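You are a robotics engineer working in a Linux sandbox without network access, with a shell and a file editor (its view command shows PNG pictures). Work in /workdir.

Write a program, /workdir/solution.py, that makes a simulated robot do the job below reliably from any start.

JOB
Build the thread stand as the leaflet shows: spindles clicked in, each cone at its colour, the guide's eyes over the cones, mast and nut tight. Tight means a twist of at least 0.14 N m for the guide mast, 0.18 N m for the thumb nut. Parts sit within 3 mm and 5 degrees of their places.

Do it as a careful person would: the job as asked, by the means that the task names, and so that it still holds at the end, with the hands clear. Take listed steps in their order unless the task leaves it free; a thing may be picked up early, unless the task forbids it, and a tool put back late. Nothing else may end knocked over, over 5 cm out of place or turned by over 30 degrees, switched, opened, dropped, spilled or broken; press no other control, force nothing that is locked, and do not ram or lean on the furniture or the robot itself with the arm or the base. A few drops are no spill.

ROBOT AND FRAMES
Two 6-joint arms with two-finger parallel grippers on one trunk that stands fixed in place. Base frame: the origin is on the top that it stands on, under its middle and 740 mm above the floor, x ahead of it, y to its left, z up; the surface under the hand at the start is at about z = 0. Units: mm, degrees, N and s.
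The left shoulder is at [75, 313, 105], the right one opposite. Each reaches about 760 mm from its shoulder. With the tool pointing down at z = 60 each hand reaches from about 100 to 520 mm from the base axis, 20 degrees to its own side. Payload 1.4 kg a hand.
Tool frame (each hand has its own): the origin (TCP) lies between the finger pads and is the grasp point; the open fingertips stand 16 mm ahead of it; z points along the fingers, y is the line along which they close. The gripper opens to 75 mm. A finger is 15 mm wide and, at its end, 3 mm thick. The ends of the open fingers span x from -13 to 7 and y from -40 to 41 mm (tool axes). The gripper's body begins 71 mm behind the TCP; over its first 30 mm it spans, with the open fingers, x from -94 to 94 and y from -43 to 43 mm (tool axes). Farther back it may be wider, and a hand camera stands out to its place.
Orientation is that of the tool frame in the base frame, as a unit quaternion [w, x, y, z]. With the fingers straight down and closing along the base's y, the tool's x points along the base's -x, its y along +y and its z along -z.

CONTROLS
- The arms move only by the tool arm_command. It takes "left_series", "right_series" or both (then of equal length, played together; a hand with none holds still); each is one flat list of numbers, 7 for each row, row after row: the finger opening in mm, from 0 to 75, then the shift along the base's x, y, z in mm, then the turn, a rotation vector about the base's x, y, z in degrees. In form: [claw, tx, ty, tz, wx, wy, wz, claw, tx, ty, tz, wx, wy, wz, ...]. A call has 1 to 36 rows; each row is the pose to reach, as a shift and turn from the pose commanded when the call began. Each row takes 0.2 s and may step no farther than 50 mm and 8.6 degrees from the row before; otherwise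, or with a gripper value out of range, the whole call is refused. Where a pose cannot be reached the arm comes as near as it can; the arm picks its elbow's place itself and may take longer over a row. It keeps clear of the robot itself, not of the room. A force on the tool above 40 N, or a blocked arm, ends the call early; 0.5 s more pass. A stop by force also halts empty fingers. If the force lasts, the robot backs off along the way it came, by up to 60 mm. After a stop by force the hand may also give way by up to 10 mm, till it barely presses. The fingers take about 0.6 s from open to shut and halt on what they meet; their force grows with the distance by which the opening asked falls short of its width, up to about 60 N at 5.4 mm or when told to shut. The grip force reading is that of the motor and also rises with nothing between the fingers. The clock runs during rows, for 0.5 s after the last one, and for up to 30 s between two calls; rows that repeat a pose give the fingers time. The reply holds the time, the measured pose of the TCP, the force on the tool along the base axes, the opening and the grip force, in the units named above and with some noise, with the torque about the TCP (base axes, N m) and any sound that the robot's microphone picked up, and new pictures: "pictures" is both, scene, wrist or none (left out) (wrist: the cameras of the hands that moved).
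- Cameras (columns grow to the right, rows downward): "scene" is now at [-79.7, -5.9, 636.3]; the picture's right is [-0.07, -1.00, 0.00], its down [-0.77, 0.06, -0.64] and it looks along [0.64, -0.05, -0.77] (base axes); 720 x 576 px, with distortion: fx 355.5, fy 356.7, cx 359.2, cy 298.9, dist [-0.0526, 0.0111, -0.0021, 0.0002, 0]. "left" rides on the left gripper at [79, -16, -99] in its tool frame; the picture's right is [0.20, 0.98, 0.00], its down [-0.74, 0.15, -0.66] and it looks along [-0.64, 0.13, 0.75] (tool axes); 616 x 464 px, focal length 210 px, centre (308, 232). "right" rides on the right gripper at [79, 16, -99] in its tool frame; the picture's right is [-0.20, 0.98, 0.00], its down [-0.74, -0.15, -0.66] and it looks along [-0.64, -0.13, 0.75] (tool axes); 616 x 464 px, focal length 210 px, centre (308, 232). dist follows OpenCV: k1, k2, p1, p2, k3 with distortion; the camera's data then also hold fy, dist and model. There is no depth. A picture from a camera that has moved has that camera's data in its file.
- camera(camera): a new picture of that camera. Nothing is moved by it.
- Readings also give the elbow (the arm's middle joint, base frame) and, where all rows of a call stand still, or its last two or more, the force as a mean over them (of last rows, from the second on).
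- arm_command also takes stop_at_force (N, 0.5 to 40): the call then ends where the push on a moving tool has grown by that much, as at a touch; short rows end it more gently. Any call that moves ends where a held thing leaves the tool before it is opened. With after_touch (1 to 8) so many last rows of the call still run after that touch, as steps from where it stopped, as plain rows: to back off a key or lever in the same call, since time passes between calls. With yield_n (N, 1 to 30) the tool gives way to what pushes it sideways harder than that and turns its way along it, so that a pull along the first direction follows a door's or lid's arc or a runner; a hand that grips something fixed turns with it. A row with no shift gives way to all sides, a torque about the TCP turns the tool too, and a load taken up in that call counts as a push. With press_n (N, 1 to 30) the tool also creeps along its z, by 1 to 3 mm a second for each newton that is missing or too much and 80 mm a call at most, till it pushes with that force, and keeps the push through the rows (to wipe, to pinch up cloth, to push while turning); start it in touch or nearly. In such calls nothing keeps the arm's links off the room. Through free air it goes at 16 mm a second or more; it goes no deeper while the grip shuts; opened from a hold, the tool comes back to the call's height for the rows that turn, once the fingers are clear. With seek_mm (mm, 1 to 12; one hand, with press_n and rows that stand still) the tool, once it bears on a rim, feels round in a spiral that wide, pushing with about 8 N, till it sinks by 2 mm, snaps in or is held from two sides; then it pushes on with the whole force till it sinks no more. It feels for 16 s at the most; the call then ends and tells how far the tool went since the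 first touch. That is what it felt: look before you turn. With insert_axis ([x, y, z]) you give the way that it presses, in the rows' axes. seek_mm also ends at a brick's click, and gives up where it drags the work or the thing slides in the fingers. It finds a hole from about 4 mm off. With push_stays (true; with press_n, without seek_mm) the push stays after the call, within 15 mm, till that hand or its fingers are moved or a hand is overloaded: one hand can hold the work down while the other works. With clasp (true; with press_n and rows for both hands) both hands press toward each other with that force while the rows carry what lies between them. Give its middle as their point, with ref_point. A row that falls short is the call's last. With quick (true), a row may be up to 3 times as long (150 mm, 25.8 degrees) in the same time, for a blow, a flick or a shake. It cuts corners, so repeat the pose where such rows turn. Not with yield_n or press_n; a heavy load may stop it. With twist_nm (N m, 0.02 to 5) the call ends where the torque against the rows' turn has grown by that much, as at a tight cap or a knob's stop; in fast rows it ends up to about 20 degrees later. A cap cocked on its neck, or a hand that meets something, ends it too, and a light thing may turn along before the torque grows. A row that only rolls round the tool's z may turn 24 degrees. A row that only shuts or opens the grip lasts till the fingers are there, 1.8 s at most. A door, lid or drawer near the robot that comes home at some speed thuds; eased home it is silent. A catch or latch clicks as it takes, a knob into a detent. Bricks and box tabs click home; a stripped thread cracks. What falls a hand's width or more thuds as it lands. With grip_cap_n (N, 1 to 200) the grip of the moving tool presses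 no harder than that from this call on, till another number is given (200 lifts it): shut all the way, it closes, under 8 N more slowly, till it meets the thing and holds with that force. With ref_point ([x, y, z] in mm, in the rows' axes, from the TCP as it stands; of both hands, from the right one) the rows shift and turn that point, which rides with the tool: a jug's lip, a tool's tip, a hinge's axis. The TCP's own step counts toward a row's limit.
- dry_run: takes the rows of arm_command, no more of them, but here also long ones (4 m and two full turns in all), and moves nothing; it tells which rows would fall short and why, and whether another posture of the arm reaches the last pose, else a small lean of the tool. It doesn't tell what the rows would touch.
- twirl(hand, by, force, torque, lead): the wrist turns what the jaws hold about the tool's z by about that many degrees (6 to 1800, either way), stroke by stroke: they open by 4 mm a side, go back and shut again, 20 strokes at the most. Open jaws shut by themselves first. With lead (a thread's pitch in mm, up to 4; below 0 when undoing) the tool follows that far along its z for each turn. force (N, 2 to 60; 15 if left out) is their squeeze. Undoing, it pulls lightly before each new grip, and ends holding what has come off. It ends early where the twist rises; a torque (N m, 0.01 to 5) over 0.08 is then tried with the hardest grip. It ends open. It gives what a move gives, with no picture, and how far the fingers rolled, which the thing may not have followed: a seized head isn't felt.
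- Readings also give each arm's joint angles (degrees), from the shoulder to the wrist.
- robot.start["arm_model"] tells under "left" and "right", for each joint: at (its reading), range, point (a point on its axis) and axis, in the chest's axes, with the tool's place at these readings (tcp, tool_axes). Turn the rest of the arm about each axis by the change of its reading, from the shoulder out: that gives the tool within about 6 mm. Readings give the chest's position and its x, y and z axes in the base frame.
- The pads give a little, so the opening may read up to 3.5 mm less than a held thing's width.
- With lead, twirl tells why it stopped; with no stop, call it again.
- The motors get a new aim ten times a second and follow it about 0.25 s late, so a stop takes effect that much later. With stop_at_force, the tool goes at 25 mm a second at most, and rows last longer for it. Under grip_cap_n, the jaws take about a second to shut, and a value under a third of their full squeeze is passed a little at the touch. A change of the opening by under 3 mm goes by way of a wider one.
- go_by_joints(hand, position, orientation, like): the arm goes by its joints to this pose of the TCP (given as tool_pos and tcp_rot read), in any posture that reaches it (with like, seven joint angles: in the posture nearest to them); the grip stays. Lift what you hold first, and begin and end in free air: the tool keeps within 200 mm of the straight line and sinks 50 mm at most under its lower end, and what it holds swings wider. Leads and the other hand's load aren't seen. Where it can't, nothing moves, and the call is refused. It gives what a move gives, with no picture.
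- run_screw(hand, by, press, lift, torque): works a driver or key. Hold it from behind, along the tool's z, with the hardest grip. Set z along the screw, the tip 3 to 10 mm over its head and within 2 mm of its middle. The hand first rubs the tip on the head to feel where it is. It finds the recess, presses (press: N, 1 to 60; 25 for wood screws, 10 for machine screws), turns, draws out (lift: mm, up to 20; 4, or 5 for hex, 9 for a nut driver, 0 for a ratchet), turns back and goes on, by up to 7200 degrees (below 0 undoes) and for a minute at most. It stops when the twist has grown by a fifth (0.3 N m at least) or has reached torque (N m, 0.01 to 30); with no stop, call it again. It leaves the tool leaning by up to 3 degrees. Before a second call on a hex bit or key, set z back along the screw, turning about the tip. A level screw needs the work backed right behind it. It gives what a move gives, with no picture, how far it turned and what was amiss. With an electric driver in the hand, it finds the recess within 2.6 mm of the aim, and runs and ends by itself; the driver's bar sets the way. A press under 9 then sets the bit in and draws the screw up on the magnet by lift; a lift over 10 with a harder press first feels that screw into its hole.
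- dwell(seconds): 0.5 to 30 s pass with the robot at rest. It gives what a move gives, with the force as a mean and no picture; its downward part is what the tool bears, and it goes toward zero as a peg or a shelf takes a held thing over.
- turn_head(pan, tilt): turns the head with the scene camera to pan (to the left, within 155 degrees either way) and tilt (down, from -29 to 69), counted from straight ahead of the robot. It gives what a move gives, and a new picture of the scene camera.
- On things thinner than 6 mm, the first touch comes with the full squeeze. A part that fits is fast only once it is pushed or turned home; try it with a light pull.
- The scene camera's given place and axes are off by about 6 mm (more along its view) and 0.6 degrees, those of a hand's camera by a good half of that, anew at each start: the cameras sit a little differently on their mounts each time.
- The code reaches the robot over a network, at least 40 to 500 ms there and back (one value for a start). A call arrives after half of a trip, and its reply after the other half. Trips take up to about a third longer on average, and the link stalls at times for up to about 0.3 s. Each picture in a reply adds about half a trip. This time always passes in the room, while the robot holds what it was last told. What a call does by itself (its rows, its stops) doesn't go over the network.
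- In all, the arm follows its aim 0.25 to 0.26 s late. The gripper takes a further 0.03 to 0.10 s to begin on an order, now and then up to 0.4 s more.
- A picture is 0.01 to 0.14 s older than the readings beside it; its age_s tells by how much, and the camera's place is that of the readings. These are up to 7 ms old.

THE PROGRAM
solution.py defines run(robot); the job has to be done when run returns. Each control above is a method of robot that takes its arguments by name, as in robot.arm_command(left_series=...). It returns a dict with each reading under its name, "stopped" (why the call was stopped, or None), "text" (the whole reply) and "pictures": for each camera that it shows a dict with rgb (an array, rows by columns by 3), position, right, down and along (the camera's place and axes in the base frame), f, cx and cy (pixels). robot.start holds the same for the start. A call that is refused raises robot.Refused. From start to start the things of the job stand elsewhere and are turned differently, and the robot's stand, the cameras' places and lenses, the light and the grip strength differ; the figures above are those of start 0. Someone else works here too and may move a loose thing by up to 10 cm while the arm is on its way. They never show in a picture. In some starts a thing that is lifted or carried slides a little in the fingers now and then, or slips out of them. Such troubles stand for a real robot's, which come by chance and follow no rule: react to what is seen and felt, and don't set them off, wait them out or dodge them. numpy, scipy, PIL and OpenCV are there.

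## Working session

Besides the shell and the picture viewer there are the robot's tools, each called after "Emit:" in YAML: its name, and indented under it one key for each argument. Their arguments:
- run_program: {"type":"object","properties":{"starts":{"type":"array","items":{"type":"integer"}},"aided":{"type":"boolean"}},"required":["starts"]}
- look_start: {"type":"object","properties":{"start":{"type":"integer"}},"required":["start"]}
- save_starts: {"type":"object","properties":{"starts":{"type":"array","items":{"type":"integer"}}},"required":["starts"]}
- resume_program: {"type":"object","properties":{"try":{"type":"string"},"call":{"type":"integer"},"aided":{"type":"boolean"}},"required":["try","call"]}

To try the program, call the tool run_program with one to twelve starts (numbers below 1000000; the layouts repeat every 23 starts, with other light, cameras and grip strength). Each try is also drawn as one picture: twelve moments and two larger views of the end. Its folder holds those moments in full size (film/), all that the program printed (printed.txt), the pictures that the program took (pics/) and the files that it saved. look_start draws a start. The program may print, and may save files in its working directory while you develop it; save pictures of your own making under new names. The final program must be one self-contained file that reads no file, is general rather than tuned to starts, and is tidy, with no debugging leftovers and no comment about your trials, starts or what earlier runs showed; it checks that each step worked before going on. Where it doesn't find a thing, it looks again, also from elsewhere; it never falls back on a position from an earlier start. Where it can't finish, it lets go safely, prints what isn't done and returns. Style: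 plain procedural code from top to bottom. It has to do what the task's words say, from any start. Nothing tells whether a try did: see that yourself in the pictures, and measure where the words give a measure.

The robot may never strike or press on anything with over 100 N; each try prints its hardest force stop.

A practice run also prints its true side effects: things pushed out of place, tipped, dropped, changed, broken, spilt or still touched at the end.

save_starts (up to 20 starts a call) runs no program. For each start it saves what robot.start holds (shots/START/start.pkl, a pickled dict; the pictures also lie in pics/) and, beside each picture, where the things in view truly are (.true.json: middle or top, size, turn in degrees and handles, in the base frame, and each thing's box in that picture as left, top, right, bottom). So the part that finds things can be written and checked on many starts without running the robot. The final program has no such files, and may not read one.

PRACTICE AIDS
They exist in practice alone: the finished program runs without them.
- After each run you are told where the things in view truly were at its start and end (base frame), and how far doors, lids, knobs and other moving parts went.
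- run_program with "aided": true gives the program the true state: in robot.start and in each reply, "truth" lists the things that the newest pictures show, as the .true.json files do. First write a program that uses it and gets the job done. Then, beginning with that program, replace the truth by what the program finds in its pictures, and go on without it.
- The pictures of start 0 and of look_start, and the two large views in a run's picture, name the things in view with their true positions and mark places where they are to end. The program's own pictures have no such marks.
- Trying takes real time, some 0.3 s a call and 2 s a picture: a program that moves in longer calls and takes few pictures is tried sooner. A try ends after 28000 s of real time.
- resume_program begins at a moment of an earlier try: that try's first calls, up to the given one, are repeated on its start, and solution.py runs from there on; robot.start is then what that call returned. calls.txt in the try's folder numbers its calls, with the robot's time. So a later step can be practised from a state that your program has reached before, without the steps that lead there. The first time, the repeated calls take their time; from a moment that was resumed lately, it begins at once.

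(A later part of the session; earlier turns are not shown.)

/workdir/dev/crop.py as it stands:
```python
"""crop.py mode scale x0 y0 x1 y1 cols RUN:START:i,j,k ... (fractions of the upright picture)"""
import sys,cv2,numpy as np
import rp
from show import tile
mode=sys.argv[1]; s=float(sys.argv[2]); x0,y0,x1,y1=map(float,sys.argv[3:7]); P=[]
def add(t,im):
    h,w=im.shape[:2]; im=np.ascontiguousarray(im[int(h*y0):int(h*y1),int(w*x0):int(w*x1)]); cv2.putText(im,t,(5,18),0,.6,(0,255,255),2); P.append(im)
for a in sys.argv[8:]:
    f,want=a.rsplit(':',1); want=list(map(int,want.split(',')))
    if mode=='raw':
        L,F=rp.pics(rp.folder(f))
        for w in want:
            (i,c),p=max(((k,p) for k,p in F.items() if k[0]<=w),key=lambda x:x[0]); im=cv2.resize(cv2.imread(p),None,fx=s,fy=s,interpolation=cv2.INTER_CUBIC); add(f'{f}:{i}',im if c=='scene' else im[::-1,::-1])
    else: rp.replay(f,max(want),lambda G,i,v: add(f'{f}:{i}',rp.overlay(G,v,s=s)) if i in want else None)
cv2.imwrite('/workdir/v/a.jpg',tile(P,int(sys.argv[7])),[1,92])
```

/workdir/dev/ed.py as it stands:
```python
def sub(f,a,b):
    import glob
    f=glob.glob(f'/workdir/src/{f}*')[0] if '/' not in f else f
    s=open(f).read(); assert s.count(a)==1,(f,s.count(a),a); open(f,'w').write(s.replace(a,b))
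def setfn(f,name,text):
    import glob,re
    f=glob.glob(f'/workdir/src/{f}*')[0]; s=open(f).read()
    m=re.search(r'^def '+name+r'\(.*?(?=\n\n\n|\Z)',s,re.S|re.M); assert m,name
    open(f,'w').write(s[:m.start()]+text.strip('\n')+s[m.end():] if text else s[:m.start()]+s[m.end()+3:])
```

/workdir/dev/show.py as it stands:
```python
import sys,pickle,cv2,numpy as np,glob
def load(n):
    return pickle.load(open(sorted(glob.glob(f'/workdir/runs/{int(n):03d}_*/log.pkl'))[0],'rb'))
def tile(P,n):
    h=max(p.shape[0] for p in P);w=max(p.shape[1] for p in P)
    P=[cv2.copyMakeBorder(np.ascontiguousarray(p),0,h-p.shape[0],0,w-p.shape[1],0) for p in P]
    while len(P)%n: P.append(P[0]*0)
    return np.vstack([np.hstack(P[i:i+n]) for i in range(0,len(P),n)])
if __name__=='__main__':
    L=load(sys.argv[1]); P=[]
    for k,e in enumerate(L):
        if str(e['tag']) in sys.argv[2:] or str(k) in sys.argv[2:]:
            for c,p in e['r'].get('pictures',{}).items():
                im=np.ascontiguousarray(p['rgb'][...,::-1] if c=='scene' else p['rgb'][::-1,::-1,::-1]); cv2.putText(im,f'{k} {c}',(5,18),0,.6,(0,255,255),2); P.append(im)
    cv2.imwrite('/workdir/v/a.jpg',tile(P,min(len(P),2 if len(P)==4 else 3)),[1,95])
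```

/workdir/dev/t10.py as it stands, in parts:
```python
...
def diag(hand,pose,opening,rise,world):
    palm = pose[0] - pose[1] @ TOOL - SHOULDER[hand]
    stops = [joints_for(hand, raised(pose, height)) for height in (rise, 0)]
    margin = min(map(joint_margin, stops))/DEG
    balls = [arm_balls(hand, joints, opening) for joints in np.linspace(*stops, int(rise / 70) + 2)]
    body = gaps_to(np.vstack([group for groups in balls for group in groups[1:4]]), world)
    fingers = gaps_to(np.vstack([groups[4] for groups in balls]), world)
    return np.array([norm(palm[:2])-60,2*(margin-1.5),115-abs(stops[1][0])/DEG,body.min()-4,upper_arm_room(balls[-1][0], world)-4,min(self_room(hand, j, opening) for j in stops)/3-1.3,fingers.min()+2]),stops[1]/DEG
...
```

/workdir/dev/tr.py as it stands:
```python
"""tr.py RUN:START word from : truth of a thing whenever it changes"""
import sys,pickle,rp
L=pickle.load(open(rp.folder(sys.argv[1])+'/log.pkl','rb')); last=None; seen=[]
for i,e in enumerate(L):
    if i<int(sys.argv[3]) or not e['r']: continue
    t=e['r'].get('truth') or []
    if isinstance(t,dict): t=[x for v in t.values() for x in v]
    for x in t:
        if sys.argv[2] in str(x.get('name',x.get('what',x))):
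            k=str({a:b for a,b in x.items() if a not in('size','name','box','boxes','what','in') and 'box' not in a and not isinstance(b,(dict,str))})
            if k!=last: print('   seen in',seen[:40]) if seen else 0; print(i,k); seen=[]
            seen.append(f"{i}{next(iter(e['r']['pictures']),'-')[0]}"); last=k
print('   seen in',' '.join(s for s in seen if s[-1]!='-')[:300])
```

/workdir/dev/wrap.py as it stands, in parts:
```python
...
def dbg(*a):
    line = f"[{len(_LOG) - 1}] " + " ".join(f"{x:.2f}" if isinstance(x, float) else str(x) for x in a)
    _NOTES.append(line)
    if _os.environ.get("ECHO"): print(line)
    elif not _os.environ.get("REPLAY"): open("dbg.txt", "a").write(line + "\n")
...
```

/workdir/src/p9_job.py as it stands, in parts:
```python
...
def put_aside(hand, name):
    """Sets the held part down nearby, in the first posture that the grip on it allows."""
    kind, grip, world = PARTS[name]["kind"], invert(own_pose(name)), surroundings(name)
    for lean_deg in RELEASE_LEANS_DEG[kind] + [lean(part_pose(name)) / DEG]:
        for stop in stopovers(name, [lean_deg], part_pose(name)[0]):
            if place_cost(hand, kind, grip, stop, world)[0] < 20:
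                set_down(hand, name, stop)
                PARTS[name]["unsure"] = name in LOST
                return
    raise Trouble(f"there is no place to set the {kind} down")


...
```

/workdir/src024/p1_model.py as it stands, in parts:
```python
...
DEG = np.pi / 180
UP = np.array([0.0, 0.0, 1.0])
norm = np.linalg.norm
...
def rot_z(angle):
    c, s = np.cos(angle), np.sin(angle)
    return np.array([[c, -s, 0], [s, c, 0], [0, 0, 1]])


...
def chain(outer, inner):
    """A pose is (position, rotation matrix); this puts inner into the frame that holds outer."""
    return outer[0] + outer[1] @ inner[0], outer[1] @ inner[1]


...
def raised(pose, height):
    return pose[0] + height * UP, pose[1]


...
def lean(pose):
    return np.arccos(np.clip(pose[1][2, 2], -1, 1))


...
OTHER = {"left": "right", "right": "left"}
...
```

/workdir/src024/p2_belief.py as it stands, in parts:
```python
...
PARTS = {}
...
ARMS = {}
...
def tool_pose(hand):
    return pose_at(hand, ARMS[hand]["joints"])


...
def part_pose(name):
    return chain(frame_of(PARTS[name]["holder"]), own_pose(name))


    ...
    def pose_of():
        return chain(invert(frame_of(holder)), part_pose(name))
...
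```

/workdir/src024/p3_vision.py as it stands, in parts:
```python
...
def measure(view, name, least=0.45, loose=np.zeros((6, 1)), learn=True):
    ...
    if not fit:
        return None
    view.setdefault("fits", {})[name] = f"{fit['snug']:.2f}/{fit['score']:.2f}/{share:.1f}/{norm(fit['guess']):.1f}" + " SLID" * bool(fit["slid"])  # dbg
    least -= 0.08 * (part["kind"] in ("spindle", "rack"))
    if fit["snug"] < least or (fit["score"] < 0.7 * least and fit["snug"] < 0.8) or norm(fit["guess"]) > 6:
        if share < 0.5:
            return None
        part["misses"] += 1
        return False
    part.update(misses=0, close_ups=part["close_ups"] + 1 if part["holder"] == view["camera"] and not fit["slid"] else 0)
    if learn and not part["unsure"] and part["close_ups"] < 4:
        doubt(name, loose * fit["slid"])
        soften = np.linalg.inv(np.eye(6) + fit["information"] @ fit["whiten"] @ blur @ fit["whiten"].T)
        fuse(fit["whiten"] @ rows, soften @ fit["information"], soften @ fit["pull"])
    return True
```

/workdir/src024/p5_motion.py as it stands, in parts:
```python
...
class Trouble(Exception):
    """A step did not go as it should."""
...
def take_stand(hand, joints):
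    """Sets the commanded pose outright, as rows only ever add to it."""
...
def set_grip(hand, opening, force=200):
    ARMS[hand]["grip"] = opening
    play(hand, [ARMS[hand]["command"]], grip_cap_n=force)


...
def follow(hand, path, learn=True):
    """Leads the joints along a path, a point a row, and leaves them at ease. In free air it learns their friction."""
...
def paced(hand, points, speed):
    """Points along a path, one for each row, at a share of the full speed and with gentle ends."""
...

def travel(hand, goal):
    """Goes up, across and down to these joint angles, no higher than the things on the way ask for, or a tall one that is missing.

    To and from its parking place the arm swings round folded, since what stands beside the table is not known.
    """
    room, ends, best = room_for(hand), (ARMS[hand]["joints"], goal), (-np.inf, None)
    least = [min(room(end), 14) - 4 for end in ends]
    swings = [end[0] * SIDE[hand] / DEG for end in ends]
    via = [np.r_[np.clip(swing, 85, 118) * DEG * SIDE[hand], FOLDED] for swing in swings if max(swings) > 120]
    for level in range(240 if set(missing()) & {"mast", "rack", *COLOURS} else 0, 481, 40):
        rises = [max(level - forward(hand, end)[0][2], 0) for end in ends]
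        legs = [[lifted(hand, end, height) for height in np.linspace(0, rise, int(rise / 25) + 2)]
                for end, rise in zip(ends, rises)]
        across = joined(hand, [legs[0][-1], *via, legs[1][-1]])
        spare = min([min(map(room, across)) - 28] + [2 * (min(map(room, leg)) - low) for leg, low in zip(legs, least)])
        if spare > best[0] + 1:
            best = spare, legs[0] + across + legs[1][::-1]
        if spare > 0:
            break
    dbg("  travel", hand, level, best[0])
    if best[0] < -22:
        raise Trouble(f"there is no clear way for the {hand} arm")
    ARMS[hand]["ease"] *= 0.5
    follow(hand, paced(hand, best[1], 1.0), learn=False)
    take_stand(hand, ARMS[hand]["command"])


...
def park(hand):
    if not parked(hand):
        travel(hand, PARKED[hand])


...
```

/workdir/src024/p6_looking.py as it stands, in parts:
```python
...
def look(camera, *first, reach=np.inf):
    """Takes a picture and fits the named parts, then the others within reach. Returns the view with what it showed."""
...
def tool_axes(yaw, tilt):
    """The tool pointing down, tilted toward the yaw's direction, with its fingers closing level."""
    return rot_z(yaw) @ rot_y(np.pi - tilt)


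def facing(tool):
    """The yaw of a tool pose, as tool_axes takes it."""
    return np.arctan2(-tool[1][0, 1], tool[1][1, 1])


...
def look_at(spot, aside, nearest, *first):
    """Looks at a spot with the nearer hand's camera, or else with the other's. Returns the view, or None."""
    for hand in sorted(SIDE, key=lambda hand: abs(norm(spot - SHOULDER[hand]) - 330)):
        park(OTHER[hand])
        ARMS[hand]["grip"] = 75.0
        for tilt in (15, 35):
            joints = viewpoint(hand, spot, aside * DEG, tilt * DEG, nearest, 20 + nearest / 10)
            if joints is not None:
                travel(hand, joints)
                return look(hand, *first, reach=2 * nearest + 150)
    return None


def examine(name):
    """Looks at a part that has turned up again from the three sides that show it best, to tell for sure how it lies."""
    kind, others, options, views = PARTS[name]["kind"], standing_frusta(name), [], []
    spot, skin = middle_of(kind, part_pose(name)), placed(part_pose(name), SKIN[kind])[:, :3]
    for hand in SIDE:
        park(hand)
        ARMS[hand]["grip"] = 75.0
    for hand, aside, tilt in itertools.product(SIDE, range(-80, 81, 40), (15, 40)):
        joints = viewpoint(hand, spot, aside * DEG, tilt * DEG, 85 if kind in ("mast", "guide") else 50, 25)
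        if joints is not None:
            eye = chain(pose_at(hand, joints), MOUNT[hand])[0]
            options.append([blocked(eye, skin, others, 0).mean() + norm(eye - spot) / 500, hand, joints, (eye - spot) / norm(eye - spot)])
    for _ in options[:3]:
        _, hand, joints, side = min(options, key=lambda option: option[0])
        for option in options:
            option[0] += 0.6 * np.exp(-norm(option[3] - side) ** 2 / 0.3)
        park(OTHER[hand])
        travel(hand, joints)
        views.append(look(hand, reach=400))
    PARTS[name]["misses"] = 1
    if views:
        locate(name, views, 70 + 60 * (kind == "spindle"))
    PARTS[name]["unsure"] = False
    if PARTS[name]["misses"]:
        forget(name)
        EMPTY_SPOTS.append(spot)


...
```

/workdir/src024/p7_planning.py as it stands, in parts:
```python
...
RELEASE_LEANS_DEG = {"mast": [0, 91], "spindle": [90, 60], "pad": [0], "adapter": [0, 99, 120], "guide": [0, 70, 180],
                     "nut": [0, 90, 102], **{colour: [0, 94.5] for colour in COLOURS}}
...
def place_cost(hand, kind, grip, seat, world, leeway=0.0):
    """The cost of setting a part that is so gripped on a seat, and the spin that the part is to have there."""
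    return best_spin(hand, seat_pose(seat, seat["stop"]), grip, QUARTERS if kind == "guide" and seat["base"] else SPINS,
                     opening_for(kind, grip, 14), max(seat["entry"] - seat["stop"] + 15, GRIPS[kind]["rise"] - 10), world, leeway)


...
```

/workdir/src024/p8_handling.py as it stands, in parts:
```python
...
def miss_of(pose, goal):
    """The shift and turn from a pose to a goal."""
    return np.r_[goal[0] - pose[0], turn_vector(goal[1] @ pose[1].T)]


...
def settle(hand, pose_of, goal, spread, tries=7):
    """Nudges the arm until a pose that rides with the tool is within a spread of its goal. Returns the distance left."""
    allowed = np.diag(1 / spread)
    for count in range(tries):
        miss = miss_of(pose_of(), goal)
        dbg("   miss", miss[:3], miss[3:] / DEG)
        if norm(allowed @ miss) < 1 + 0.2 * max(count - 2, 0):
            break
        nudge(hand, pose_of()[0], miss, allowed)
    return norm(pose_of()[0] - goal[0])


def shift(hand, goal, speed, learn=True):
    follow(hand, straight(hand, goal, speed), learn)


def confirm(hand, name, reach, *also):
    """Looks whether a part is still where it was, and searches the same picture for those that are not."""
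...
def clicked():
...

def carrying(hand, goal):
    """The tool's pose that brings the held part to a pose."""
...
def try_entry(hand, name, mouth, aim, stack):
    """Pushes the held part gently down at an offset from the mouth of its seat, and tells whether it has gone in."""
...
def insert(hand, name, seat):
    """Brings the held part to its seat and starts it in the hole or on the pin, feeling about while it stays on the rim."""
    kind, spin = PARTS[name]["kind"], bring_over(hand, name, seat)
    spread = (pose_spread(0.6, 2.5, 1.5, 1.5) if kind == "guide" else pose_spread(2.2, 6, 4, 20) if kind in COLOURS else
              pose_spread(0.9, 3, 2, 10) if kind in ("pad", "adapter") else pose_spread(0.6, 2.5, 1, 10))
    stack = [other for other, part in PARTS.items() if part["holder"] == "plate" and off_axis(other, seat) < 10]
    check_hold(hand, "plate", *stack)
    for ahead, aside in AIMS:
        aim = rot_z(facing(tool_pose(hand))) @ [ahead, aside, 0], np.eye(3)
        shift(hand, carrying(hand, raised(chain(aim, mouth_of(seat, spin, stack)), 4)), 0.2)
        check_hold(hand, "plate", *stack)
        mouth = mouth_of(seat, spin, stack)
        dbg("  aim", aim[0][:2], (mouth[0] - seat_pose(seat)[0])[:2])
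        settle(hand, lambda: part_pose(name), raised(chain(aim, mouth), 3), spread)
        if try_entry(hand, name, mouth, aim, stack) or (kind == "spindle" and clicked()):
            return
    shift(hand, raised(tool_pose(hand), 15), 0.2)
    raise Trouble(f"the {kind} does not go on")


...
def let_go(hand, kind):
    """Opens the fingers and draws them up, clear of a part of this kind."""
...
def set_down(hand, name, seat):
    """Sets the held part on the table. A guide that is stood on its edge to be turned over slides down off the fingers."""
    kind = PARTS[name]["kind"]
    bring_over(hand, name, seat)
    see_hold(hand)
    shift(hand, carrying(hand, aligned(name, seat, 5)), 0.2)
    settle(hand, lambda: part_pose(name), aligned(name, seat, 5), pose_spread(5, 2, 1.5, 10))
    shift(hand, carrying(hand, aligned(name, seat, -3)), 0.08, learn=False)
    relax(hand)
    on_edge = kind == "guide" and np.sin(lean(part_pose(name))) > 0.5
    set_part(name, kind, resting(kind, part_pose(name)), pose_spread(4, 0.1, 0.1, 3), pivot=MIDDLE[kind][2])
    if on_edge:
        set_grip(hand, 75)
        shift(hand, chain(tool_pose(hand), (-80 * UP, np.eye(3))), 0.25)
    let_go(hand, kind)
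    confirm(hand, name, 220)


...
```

```bash
cd /workdir/dev; export OMP_NUM_THREADS=1 OPENBLAS_NUM_THREADS=1; grep "PLAN guide" ../runs/02[0-4]_start*/dbg.txt | grep -v "165.\]" | cut -c9-200; awk -F'[][]' '$2>=448 && $2<=464' ../runs/024_start203/dbg.txt | cut -c1-200; python3 tr.py 24:203 "guide" 448 2>/dev/null | grep -v "113.0" | awk '($1>=448 && $1<=464) || ($1>=494 && $1<=507) || ($1>=650 && $1<=665)' | cut -c1-130; sed -n '449,466p' ../runs/024_start203/calls.txt | cut -c1-120
```

```text
024_start189/dbg.txt:[569] PLAN guide right 34.94 160.00 [363.37 108.9   33.  ] [ 390. -200.   16.]
024_start203/dbg.txt:[384] PLAN guide left 25.84 -135.00 [319.4   46.3   16.99] [242.48 540.    60.05]
024_start203/dbg.txt:[435] PLAN guide left 24.12 -135.00 [194.65 -48.46  16.02] [242.48 540.    60.05]
024_start203/dbg.txt:[479] PLAN guide left 24.62 -135.00 [201.77 485.92  15.97] [122.48 540.    60.05]
024_start203/dbg.txt:[632] PLAN guide left 24.06 -135.00 [194.3  -49.68  16.01] [242.48 540.    60.05]
[448] gap 30.70 [-0.59  1.63 -2.44]
[450]   look left guide:Y(0.70/0.52/0.8/0.9)
[450]   held 30.70 0 [ 0.98  0.13 -0.54  1.1  -0.52  0.09]
[450]   travel left 320 8.00
[454]   look left guide:Y(0.63/0.45/0.8/0.3)
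[454]   held 30.70 0 [-0.02 -0.01  0.12 -0.38 -0.1  -0.07]
[455]    miss [ 0.72 -0.71  3.63] [ 0.04 -0.45 -0.11]
[456]    miss [-0.01  0.73  0.29] [-0.03 -0.45  0.15]
[463]   look left guide:N(0.37/0.11/0.9/1.8)
[463] find guide left False
[463] TROUBLE the guide is not where it was
[463] STATE guide [  0.   0. 165.]
448 {'centre': [195.0, -45.0, 8.0], 'yaw': -158.0, 'tilt': 180, 'foot_top_z': [0.0, 16.0]}
449 {'centre': [192.0, -36.0, 35.0], 'yaw': -158.0, 'tilt': 177, 'foot_top_z': [24.0, 46.0]}
450 {'centre': [192.0, -37.0, 35.0], 'yaw': -158.0, 'tilt': 177, 'foot_top_z': [24.0, 46.0]}
451 {'centre': [295.0, 490.0, 308.0], 'yaw': 70.0, 'tilt': 77, 'foot_top_z': [233.0, 384.0]}
452 {'centre': [246.0, 542.0, 70.0], 'yaw': 90.0, 'tilt': 71, 'foot_top_z': [6.0, 134.0]}
453 {'centre': [246.0, 542.0, 70.0], 'yaw': 90.0, 'tilt': 71, 'foot_top_z': [5.0, 134.0]}
454 {'centre': [246.0, 542.0, 70.0], 'yaw': 90.0, 'tilt': 71, 'foot_top_z': [5.0, 134.0]}
455 {'centre': [247.0, 544.0, 64.0], 'yaw': 89.0, 'tilt': 70, 'foot_top_z': [0.0, 128.0]}
456 {'centre': [247.0, 543.0, 68.0], 'yaw': 89.0, 'tilt': 70, 'foot_top_z': [4.0, 132.0]}
457 {'centre': [246.0, 544.0, 68.0], 'yaw': 90.0, 'tilt': 67, 'foot_top_z': [4.0, 131.0]}
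458 {'centre': [246.0, 544.0, 68.0], 'yaw': 90.0, 'tilt': 67, 'foot_top_z': [4.0, 131.0]}
459 {'centre': [242.0, 539.0, 60.0], 'yaw': 94.0, 'tilt': 63, 'foot_top_z': [0.0, 120.0]}
460 {'centre': [200.0, 542.0, 64.0], 'yaw': 58.0, 'tilt': 81, 'foot_top_z': [0.0, 129.0]}
461 {'centre': [200.0, 542.0, 64.0], 'yaw': 58.0, 'tilt': 81, 'foot_top_z': [0.0, 129.0]}
462 {'centre': [179.0, 529.0, 81.0], 'yaw': 53.0, 'tilt': 94, 'foot_top_z': [-3.0, 165.0]}
463 {'centre': [179.0, 529.0, 81.0], 'yaw': 53.0, 'tilt': 94, 'foot_top_z': [-3.0, 165.0]}
464 {'centre': [179.0, 529.0, 81.0], 'yaw': 53.0, 'tilt': 94, 'foot_top_z': [-3.0, 165.0]}
494 {'centre': [203.0, 488.0, 38.0], 'yaw': 97.0, 'tilt': 180, 'foot_top_z': [30.0, 47.0]}
495 {'centre': [126.0, 539.0, 68.0], 'yaw': 0.0, 'tilt': 71, 'foot_top_z': [6.0, 131.0]}
496 {'centre': [126.0, 539.0, 69.0], 'yaw': -1.0, 'tilt': 71, 'foot_top_z': [6.0, 131.0]}
497 {'centre': [126.0, 539.0, 69.0], 'yaw': -1.0, 'tilt': 71, 'foot_top_z': [6.0, 131.0]}
498 {'centre': [126.0, 543.0, 66.0], 'yaw': -1.0, 'tilt': 77, 'foot_top_z': [1.0, 131.0]}
499 {'centre': [130.0, 542.0, 63.0], 'yaw': -5.0, 'tilt': 74, 'foot_top_z': [0.0, 126.0]}
500 {'centre': [130.0, 542.0, 63.0], 'yaw': -5.0, 'tilt': 74, 'foot_top_z': [0.0, 126.0]}
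501 {'centre': [122.0, 540.0, 60.0], 'yaw': 2.0, 'tilt': 63, 'foot_top_z': [0.0, 119.0]}
502 {'centre': [104.0, 549.0, 61.0], 'yaw': -20.0, 'tilt': 68, 'foot_top_z': [0.0, 123.0]}
503 {'centre': [104.0, 549.0, 61.0], 'yaw': -20.0, 'tilt': 68, 'foot_top_z': [0.0, 123.0]}
504 {'centre': [104.0, 549.0, 61.0], 'yaw': -20.0, 'tilt': 68, 'foot_top_z': [0.0, 123.0]}
505 {'centre': [115.0, 534.0, 8.0], 'yaw': 94.0, 'tilt': 180, 'foot_top_z': [0.0, 16.0]}
506 {'centre': [115.0, 534.0, 8.0], 'yaw': 94.0, 'tilt': 180, 'foot_top_z': [0.0, 16.0]}
507 {'centre': [115.0, 534.0, 8.0], 'yaw': 94.0, 'tilt': 180, 'foot_top_z': [0.0, 16.0]}
650 {'centre': [189.0, -42.0, 31.0], 'yaw': -70.0, 'tilt': 177, 'foot_top_z': [19.0, 43.0]}
651 {'centre': [189.0, -42.0, 31.0], 'yaw': -70.0, 'tilt': 177, 'foot_top_z': [19.0, 43.0]}
652 {'centre': [294.0, 494.0, 308.0], 'yaw': 21.0, 'tilt': 77, 'foot_top_z': [233.0, 383.0]}
653 {'centre': [243.0, 541.0, 71.0], 'yaw': 0.0, 'tilt': 70, 'foot_top_z': [9.0, 134.0]}
654 {'centre': [243.0, 541.0, 71.0], 'yaw': 0.0, 'tilt': 70, 'foot_top_z': [9.0, 134.0]}
655 {'centre': [243.0, 541.0, 71.0], 'yaw': 0.0, 'tilt': 70, 'foot_top_z': [9.0, 134.0]}
656 {'centre': [243.0, 542.0, 65.0], 'yaw': -3.0, 'tilt': 69, 'foot_top_z': [1.0, 129.0]}
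657 {'centre': [244.0, 541.0, 67.0], 'yaw': -3.0, 'tilt': 70, 'foot_top_z': [3.0, 131.0]}
658 {'centre': [244.0, 544.0, 64.0], 'yaw': -2.0, 'tilt': 69, 'foot_top_z': [1.0, 127.0]}
659 {'centre': [244.0, 544.0, 64.0], 'yaw': -2.0, 'tilt': 69, 'foot_top_z': [1.0, 127.0]}
660 {'centre': [242.0, 537.0, 58.0], 'yaw': 8.0, 'tilt': 58, 'foot_top_z': [0.0, 116.0]}
661 {'centre': [202.0, 544.0, 62.0], 'yaw': -23.0, 'tilt': 71, 'foot_top_z': [0.0, 124.0]}
662 {'centre': [202.0, 544.0, 62.0], 'yaw': -23.0, 'tilt': 71, 'foot_top_z': [0.0, 124.0]}
663 {'centre': [187.0, 534.0, 77.0], 'yaw': -121.0, 'tilt': 90, 'foot_top_z': [-2.0, 156.0]}
664 {'centre': [187.0, 534.0, 77.0], 'yaw': -122.0, 'tilt': 90, 'foot_top_z': [-2.0, 156.0]}
665 {'centre': [210.0, 534.0, 8.0], 'yaw': 134.0, 'tilt': 180, 'foot_top_z': [0.0, 16.0]}
449 1054.5 s arm_command
450 1054.6 s camera
451 1063.2 s arm_command
452 1066.8 s arm_command
453 1067.7 s go_by_joints
454 1067.8 s camera
455 1069.8 s arm_command
456 1071.2 s arm_command
457 1073.1 s arm_command
458 1073.9 s arm_command
459 1075.0 s arm_command
460 1079.6 s arm_command
461 1080.5 s arm_command
462 1082.5 s arm_command
463 1082.7 s camera
464 1084.8 s arm_command
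465 1086.9 s arm_command
466 1087.0 s camera
```

```bash
cd /workdir/dev; export OMP_NUM_THREADS=1; python3 crop.py raw 1.1 0 0 1 1 3 24:203:450,454,463,497,506,655 && echo ok
```

```text
ok
```

View /workdir/v/a.jpg

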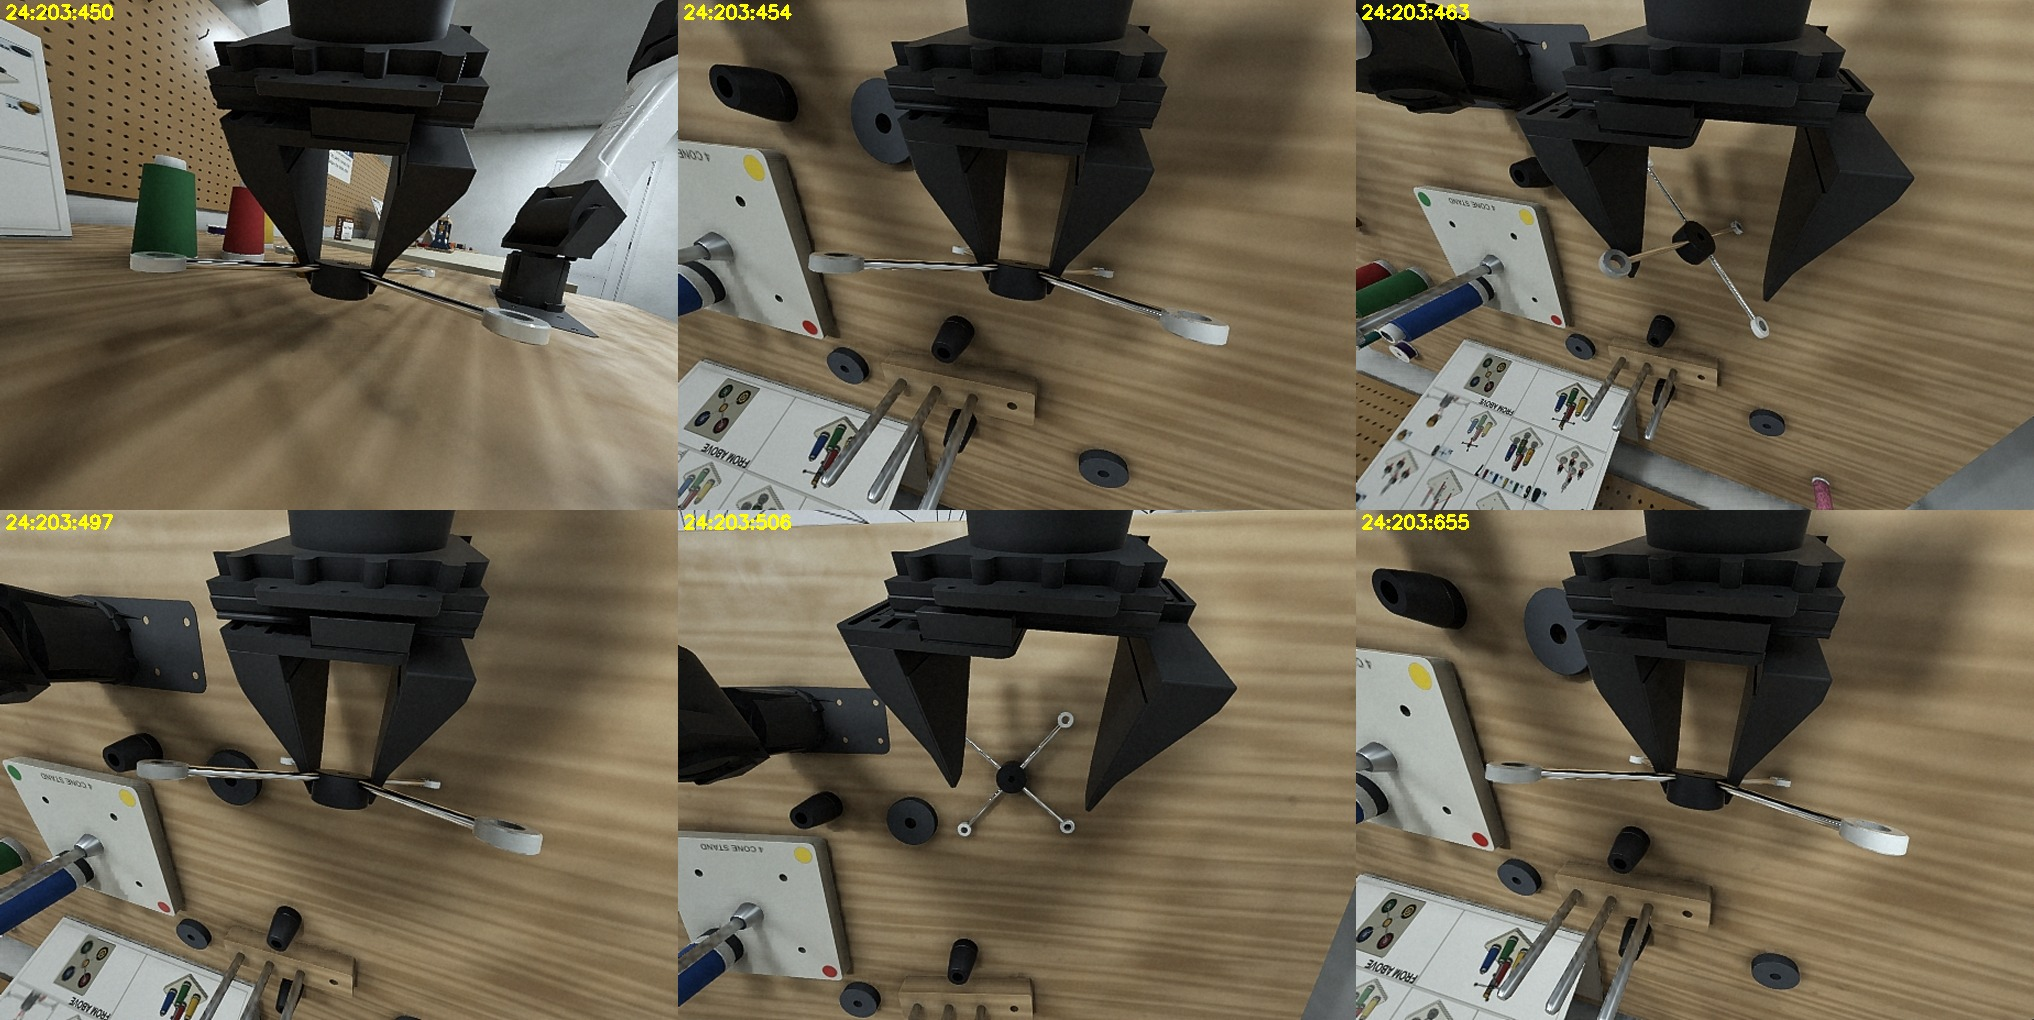

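```bash
cd /workdir/dev; export OMP_NUM_THREADS=1 OPENBLAS_NUM_THREADS=1; cat > e25.py <<'E'
from ed import *
sub('p8','''        if try_entry(hand, name, mouth, aim, stack) or (kind == "spindle" and clicked()):
            return
    shift(hand, raised(tool_pose(hand), 15), 0.2)
''','''        if try_entry(hand, name, mouth, aim, stack) or (kind == "spindle" and clicked()):
            return
        shift(hand, carrying(hand, raised(mouth, 14)), 0.2)
''')
sub('p8','''    """Nudges the arm until a pose that rides with the tool is within a spread of its goal. Returns the distance left."""
    allowed = np.diag(1 / spread)
    for count in range(tries):
        miss = miss_of(pose_of(), goal)
        dbg("   miss", miss[:3], miss[3:] / DEG)
        if norm(allowed @ miss) < 1 + 0.2 * max(count - 2, 0):
            break
''','''    """Nudges the arm until a pose that rides with the tool is within a spread of its goal or is held up. Returns the distance left."""
    allowed, miss = np.diag(1 / spread), np.zeros(6)
    for count in range(tries):
        before, miss = miss, miss_of(pose_of(), goal)
        dbg("   miss", miss[:3], miss[3:] / DEG)
        held_up = miss[2] < -2.5 and norm((miss - before)[:3]) < 0.6
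        if held_up or norm(allowed @ miss) < 1 + 0.2 * max(count - 2, 0):
            break
''')
sub('p8','''        set_grip(hand, 75)
        shift(hand, chain(tool_pose(hand), (-80 * UP, np.eye(3))), 0.25)
    let_go(hand, kind)
    confirm(hand, name, 220)
''','''        yaw = facing(tool_pose(hand))
        set_grip(hand, ARMS[hand]["width"] + 10)
        shift(hand, (tool_pose(hand)[0] + rot_z(yaw) @ [-95, 0, -20], tool_axes(yaw, 25 * DEG)), 0.25)
    let_go(hand, kind)
    confirm(hand, name, 220)
    PARTS[name]["unsure"] = on_edge
''')
sub('p8','slides down off the fingers."""','slides off the fingers as they tip up."""')
sub('p7','''GRIPS[kind]["rise"] - 10), world, leeway)''','''GRIPS[kind]["rise"] - 10), world, leeway,
                     slant=0.15 + abs(grip[1][2, 1]))''')
sub('p9','''    """Sets the held part down nearby, in the first posture that the grip on it allows."""''','''    """Sets the held part down nearby, in the first posture that the grip on it allows with ease, or else at all."""''')
sub('p9','''    for lean_deg in RELEASE_LEANS_DEG[kind] + [lean(part_pose(name)) / DEG]:''','''    for limit, lean_deg in itertools.product((20, np.inf), RELEASE_LEANS_DEG[kind] + [lean(part_pose(name)) / DEG]):''')
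sub('p9','''stop, world)[0] < 20:''','''stop, world)[0] < limit:''')
sub('p5','''def travel(hand, goal):
    """Goes up''','''def try_travel(hand, goal):
    """Goes up''')
sub('p5','''since what stands beside the table is not known.
''','''since what stands beside the table is not known.
    Tells whether there was a clear way.
''')
sub('p5','''        raise Trouble(f"there is no clear way for the {hand} arm")
    ARMS[hand]["ease"] *= 0.5
    follow(hand, paced(hand, best[1], 1.0), learn=False)
    take_stand(hand, ARMS[hand]["command"])
''','''        return False
    ARMS[hand]["ease"] *= 0.5
    follow(hand, paced(hand, best[1], 1.0), learn=False)
    take_stand(hand, ARMS[hand]["command"])
    return True


def travel(hand, goal):
    if not try_travel(hand, goal):
        raise Trouble(f"there is no clear way for the {hand} arm")
''')
sub('p6','''            if joints is not None:
                travel(hand, joints)
                return look''','''            if joints is not None and try_travel(hand, joints):
                return look''')
sub('p6','''        if joints is not None:
            travel(hand, joints)
            view = look''','''        if joints is not None and try_travel(hand, joints):
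            view = look''')
sub('p6','''    for _ in options[:3]:
        _, hand, joints, side = min(options, key=lambda option: option[0])
        for option in options:
            option[0] += 0.6 * np.exp(-norm(option[3] - side) ** 2 / 0.3)
        park(OTHER[hand])
        travel(hand, joints)
        views.append(look(hand, reach=400))
''','''    while options and len(views) < 3:
        _, hand, joints, side = options.pop(np.argmin([option[0] for option in options]))
        park(OTHER[hand])
        if try_travel(hand, joints):
            views.append(look(hand, reach=400))
            for option in options:
                option[0] += 0.6 * np.exp(-norm(option[3] - side) ** 2 / 0.3)
''')
E
python3 e25.py; for s in 184 201 204 206; do echo == $s; grep "find nut\|find guide" ../runs/024_start$s/dbg.txt | tail -n +3 | cut -c1-190 | head -14; done
```

```text
== 184
[589] find guide scene True (0.82, 0.49, 282, -66, 8, 0, -145) (0.69, 0.43, 279, -66, 8, 180, -118) (0.47, 0.28, 348, 54, 25, 180, 116)
[608] find guide left True (0.92, 0.55, 274, -65, 23, 9, -86) (0.69, 0.45, 273, -65, 21, 162, 78) (0.48, 0.27, 273, -66, 8, 180, -143)
[683] find nut scene False (0.86, 0.44, 357, 21, 29, 0, 111) (0.8, 0.35, 362, 18, 30, 62, 143) (0.76, 0.37, 358, 25, 32, 90, -135)
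[685] find nut scene True (0.89, 0.52, 359, 23, 30, 62, -123) (0.86, 0.43, 362, 21, 30, 62, -176) (0.81, 0.4, 357, 19, 32, 90, 126)
[708] find nut right False (0.85, 0.42, 357, 24, 29, 0, 59) (0.68, 0.35, 357, 23, 32, 90, -136) (0.66, 0.35, 358, 25, 30, 62, -101)
[712] find nut scene False (0.74, 0.33, 362, 21, 30, 62, 172) (0.74, 0.3, 354, 22, 32, 90, -10) (0.73, 0.28, 361, 19, 30, 62, 29)
[714] find nut scene False (0.82, 0.41, 361, 22, 30, 62, -132) (0.8, 0.39, 354, 21, 32, 90, 5) (0.8, 0.38, 354, 21, 29, 0, 64)
[716] find nut scene False (0.24, 0.24, 357, 19, 32, 90, 125) (0.2, 0.21, 359, 19, 32, 90, 50)
[718] find nut scene False (0.69, 0.27, 354, 22, 32, 90, -12) (0.68, 0.24, 357, 19, 32, 90, 130) (0.66, 0.35, 361, 22, 30, 62, -127)
[721] find nut left True (0.99, 0.54, 360, 20, 30, 62, 122) (0.88, 0.5, 362, 26, 30, 62, -168) (0.87, 0.45, 357, 24, 29, 0, 16)
[741] find nut right False (0.86, 0.43, 354, 24, 29, 0, 43) (0.7, 0.37, 358, 25, 32, 90, -138) (0.67, 0.37, 352, 21, 32, 90, 25)
[745] find nut scene False (0.76, 0.34, 361, 22, 30, 62, -151) (0.64, 0.2, 359, 18, 30, 62, 143) (0.62, 0.25, 354, 21, 29, 0, 8)
[747] find nut scene False (0.75, 0.34, 361, 25, 30, 62, -133) (0.75, 0.33, 357, 21, 29, 0, 162) (0.73, 0.33, 358, 21, 30, 62, -6)
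[749] find nut scene False (0.17, 0.18, 359, 24, 30, 62, 175)
== 201
[496] find nut scene True (1.04, 0.56, 386, 39, 30, 62, 152) (0.88, 0.46, 379, 39, 32, 90, 22) (0.87, 0.47, 383, 39, 32, 90, 137)
[517] find nut right False (0.92, 0.5, 383, 41, 29, 7, 132) (0.79, 0.44, 385, 43, 32, 90, -138) (0.71, 0.38, 382, 37, 30, 62, 122)
[521] find nut scene False (0.97, 0.48, 386, 39, 30, 62, 152) (0.86, 0.44, 385, 43, 32, 90, -131) (0.77, 0.37, 386, 39, 32, 90, 137)
[523] find nut scene False (0.78, 0.34, 387, 38, 30, 62, 135) (0.28, 0.29, 389, 44, 30, 62, -160) (0.28, 0.29, 381, 41, 32, 90, -60)
[525] find nut scene True (1.03, 0.54, 386, 39, 30, 62, 155) (0.95, 0.46, 385, 46, 30, 62, -134) (0.86, 0.37, 378, 43, 32, 90, -1)
[541] find nut right False (0.83, 0.44, 385, 39, 30, 33, 143) (0.77, 0.44, 384, 38, 33, 119, 110) (0.76, 0.41, 382, 37, 30, 62, 127)
[545] find nut scene False (0.91, 0.42, 386, 39, 30, 62, 154) (0.73, 0.31, 384, 40, 32, 90, 130) (0.69, 0.29, 385, 43, 32, 90, -132)
[547] find nut scene False (0.67, 0.22, 387, 38, 30, 62, 135) (0.2, 0.2, 389, 44, 30, 62, -160) (0.16, 0.17, 385, 45, 30, 62, 0)
[549] find nut scene False (0.86, 0.37, 386, 39, 30, 62, 155) (0.84, 0.35, 385, 46, 30, 62, -134) (0.81, 0.32, 381, 42, 29, 0, -12)
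[551] find nut scene False (0.92, 0.43, 386, 39, 30, 62, 152) (0.72, 0.3, 385, 43, 32, 90, -130) (0.7, 0.33, 387, 39, 29, 180, 48)
[554] find nut left False (0.78, 0.41, 389, 41, 30, 62, -166) (0.75, 0.29, 381, 42, 29, 0, -33) (0.73, 0.36, 385, 37, 30, 62, 108)
[557] find nut left False (0.66, 0.26, 383, 39, 30, 62, -38) (0.64, 0.17, 384, 39, 29, 0, -19) (0.61, 0.25, 376, 45, 32, 90, -39)
[560] find nut left False
[566] find nut right False
== 204
[435] find nut scene False (0.67, 0.39, 228, 224, 32, 90, 173) (0.48, 0.22, 230, 225, 30, 62, 179)
[437] find nut scene False (0.7, 0.37, 240, 233, 30, 62, -64) (0.65, 0.36, 227, 223, 30, 62, 54) (0.61, 0.33, 233, 225, 30, 62, -177)
[439] find nut scene False (0.67, 0.38, 228, 224, 32, 90, 171) (0.65, 0.35, 226, 222, 30, 62, 5) (0.61, 0.32, 227, 222, 30, 62, 154)
[441] find nut scene False (0.67, 0.33, 228, 224, 30, 62, 55) (0.61, 0.32, 227, 222, 30, 62, 155)
[443] find nut scene False (0.66, 0.34, 228, 224, 30, 62, 56) (0.6, 0.33, 228, 224, 32, 90, 167) (0.59, 0.31, 227, 222, 30, 62, 156)
[445] find nut scene False (0.66, 0.35, 231, 224, 32, 90, 173) (0.65, 0.36, 228, 224, 30, 62, 54) (0.64, 0.34, 230, 219, 30, 62, 151)
[447] find nut scene False (0.62, 0.32, 225, 225, 29, 0, -179) (0.57, 0.31, 226, 222, 30, 62, -12) (0.56, 0.26, 227, 222, 30, 62, 156)
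[449] find nut scene False (0.64, 0.34, 228, 224, 30, 62, 55) (0.6, 0.35, 228, 224, 32, 90, 169) (0.57, 0.23, 230, 225, 30, 62, -171)
[452] find nut left False (0.64, 0.35, 223, 219, 32, 90, 24) (0.58, 0.32, 228, 231, 29, 0, 9) (0.51, 0.23, 234, 227, 32, 90, -146)
[455] find nut left False (0.78, 0.32, 227, 222, 32, 90, 140) (0.68, 0.39, 230, 221, 30, 62, -157) (0.64, 0.38, 223, 219, 32, 90, 24)
[458] find nut left False
[464] find nut right False (0.62, 0.38, 230, 222, 32, 90, 145) (0.53, 0.2, 230, 221, 30, 62, -117)
[470] find nut left False
[473] find nut left False
== 206
[928] find guide scene False
[930] find guide scene False
[932] find guide scene False
[934] find guide scene False
[936] find guide scene False
[938] find guide scene False
[940] find guide scene False
[942] find guide scene False
[945] find guide left True (0.94, 0.53, 357, 114, 25, 0, -166) (0.73, 0.39, 357, 114, 25, 180, 167)
[960] find guide right False (0.77, 0.41, 357, 114, 25, 0, 153) (0.72, 0.4, 363, 105, 25, 0, 112) (0.64, 0.36, 356, 114, 25, 173, 88)
[963] find guide scene False
[965] find guide scene False
[967] find guide scene False
[969] find guide scene False
```

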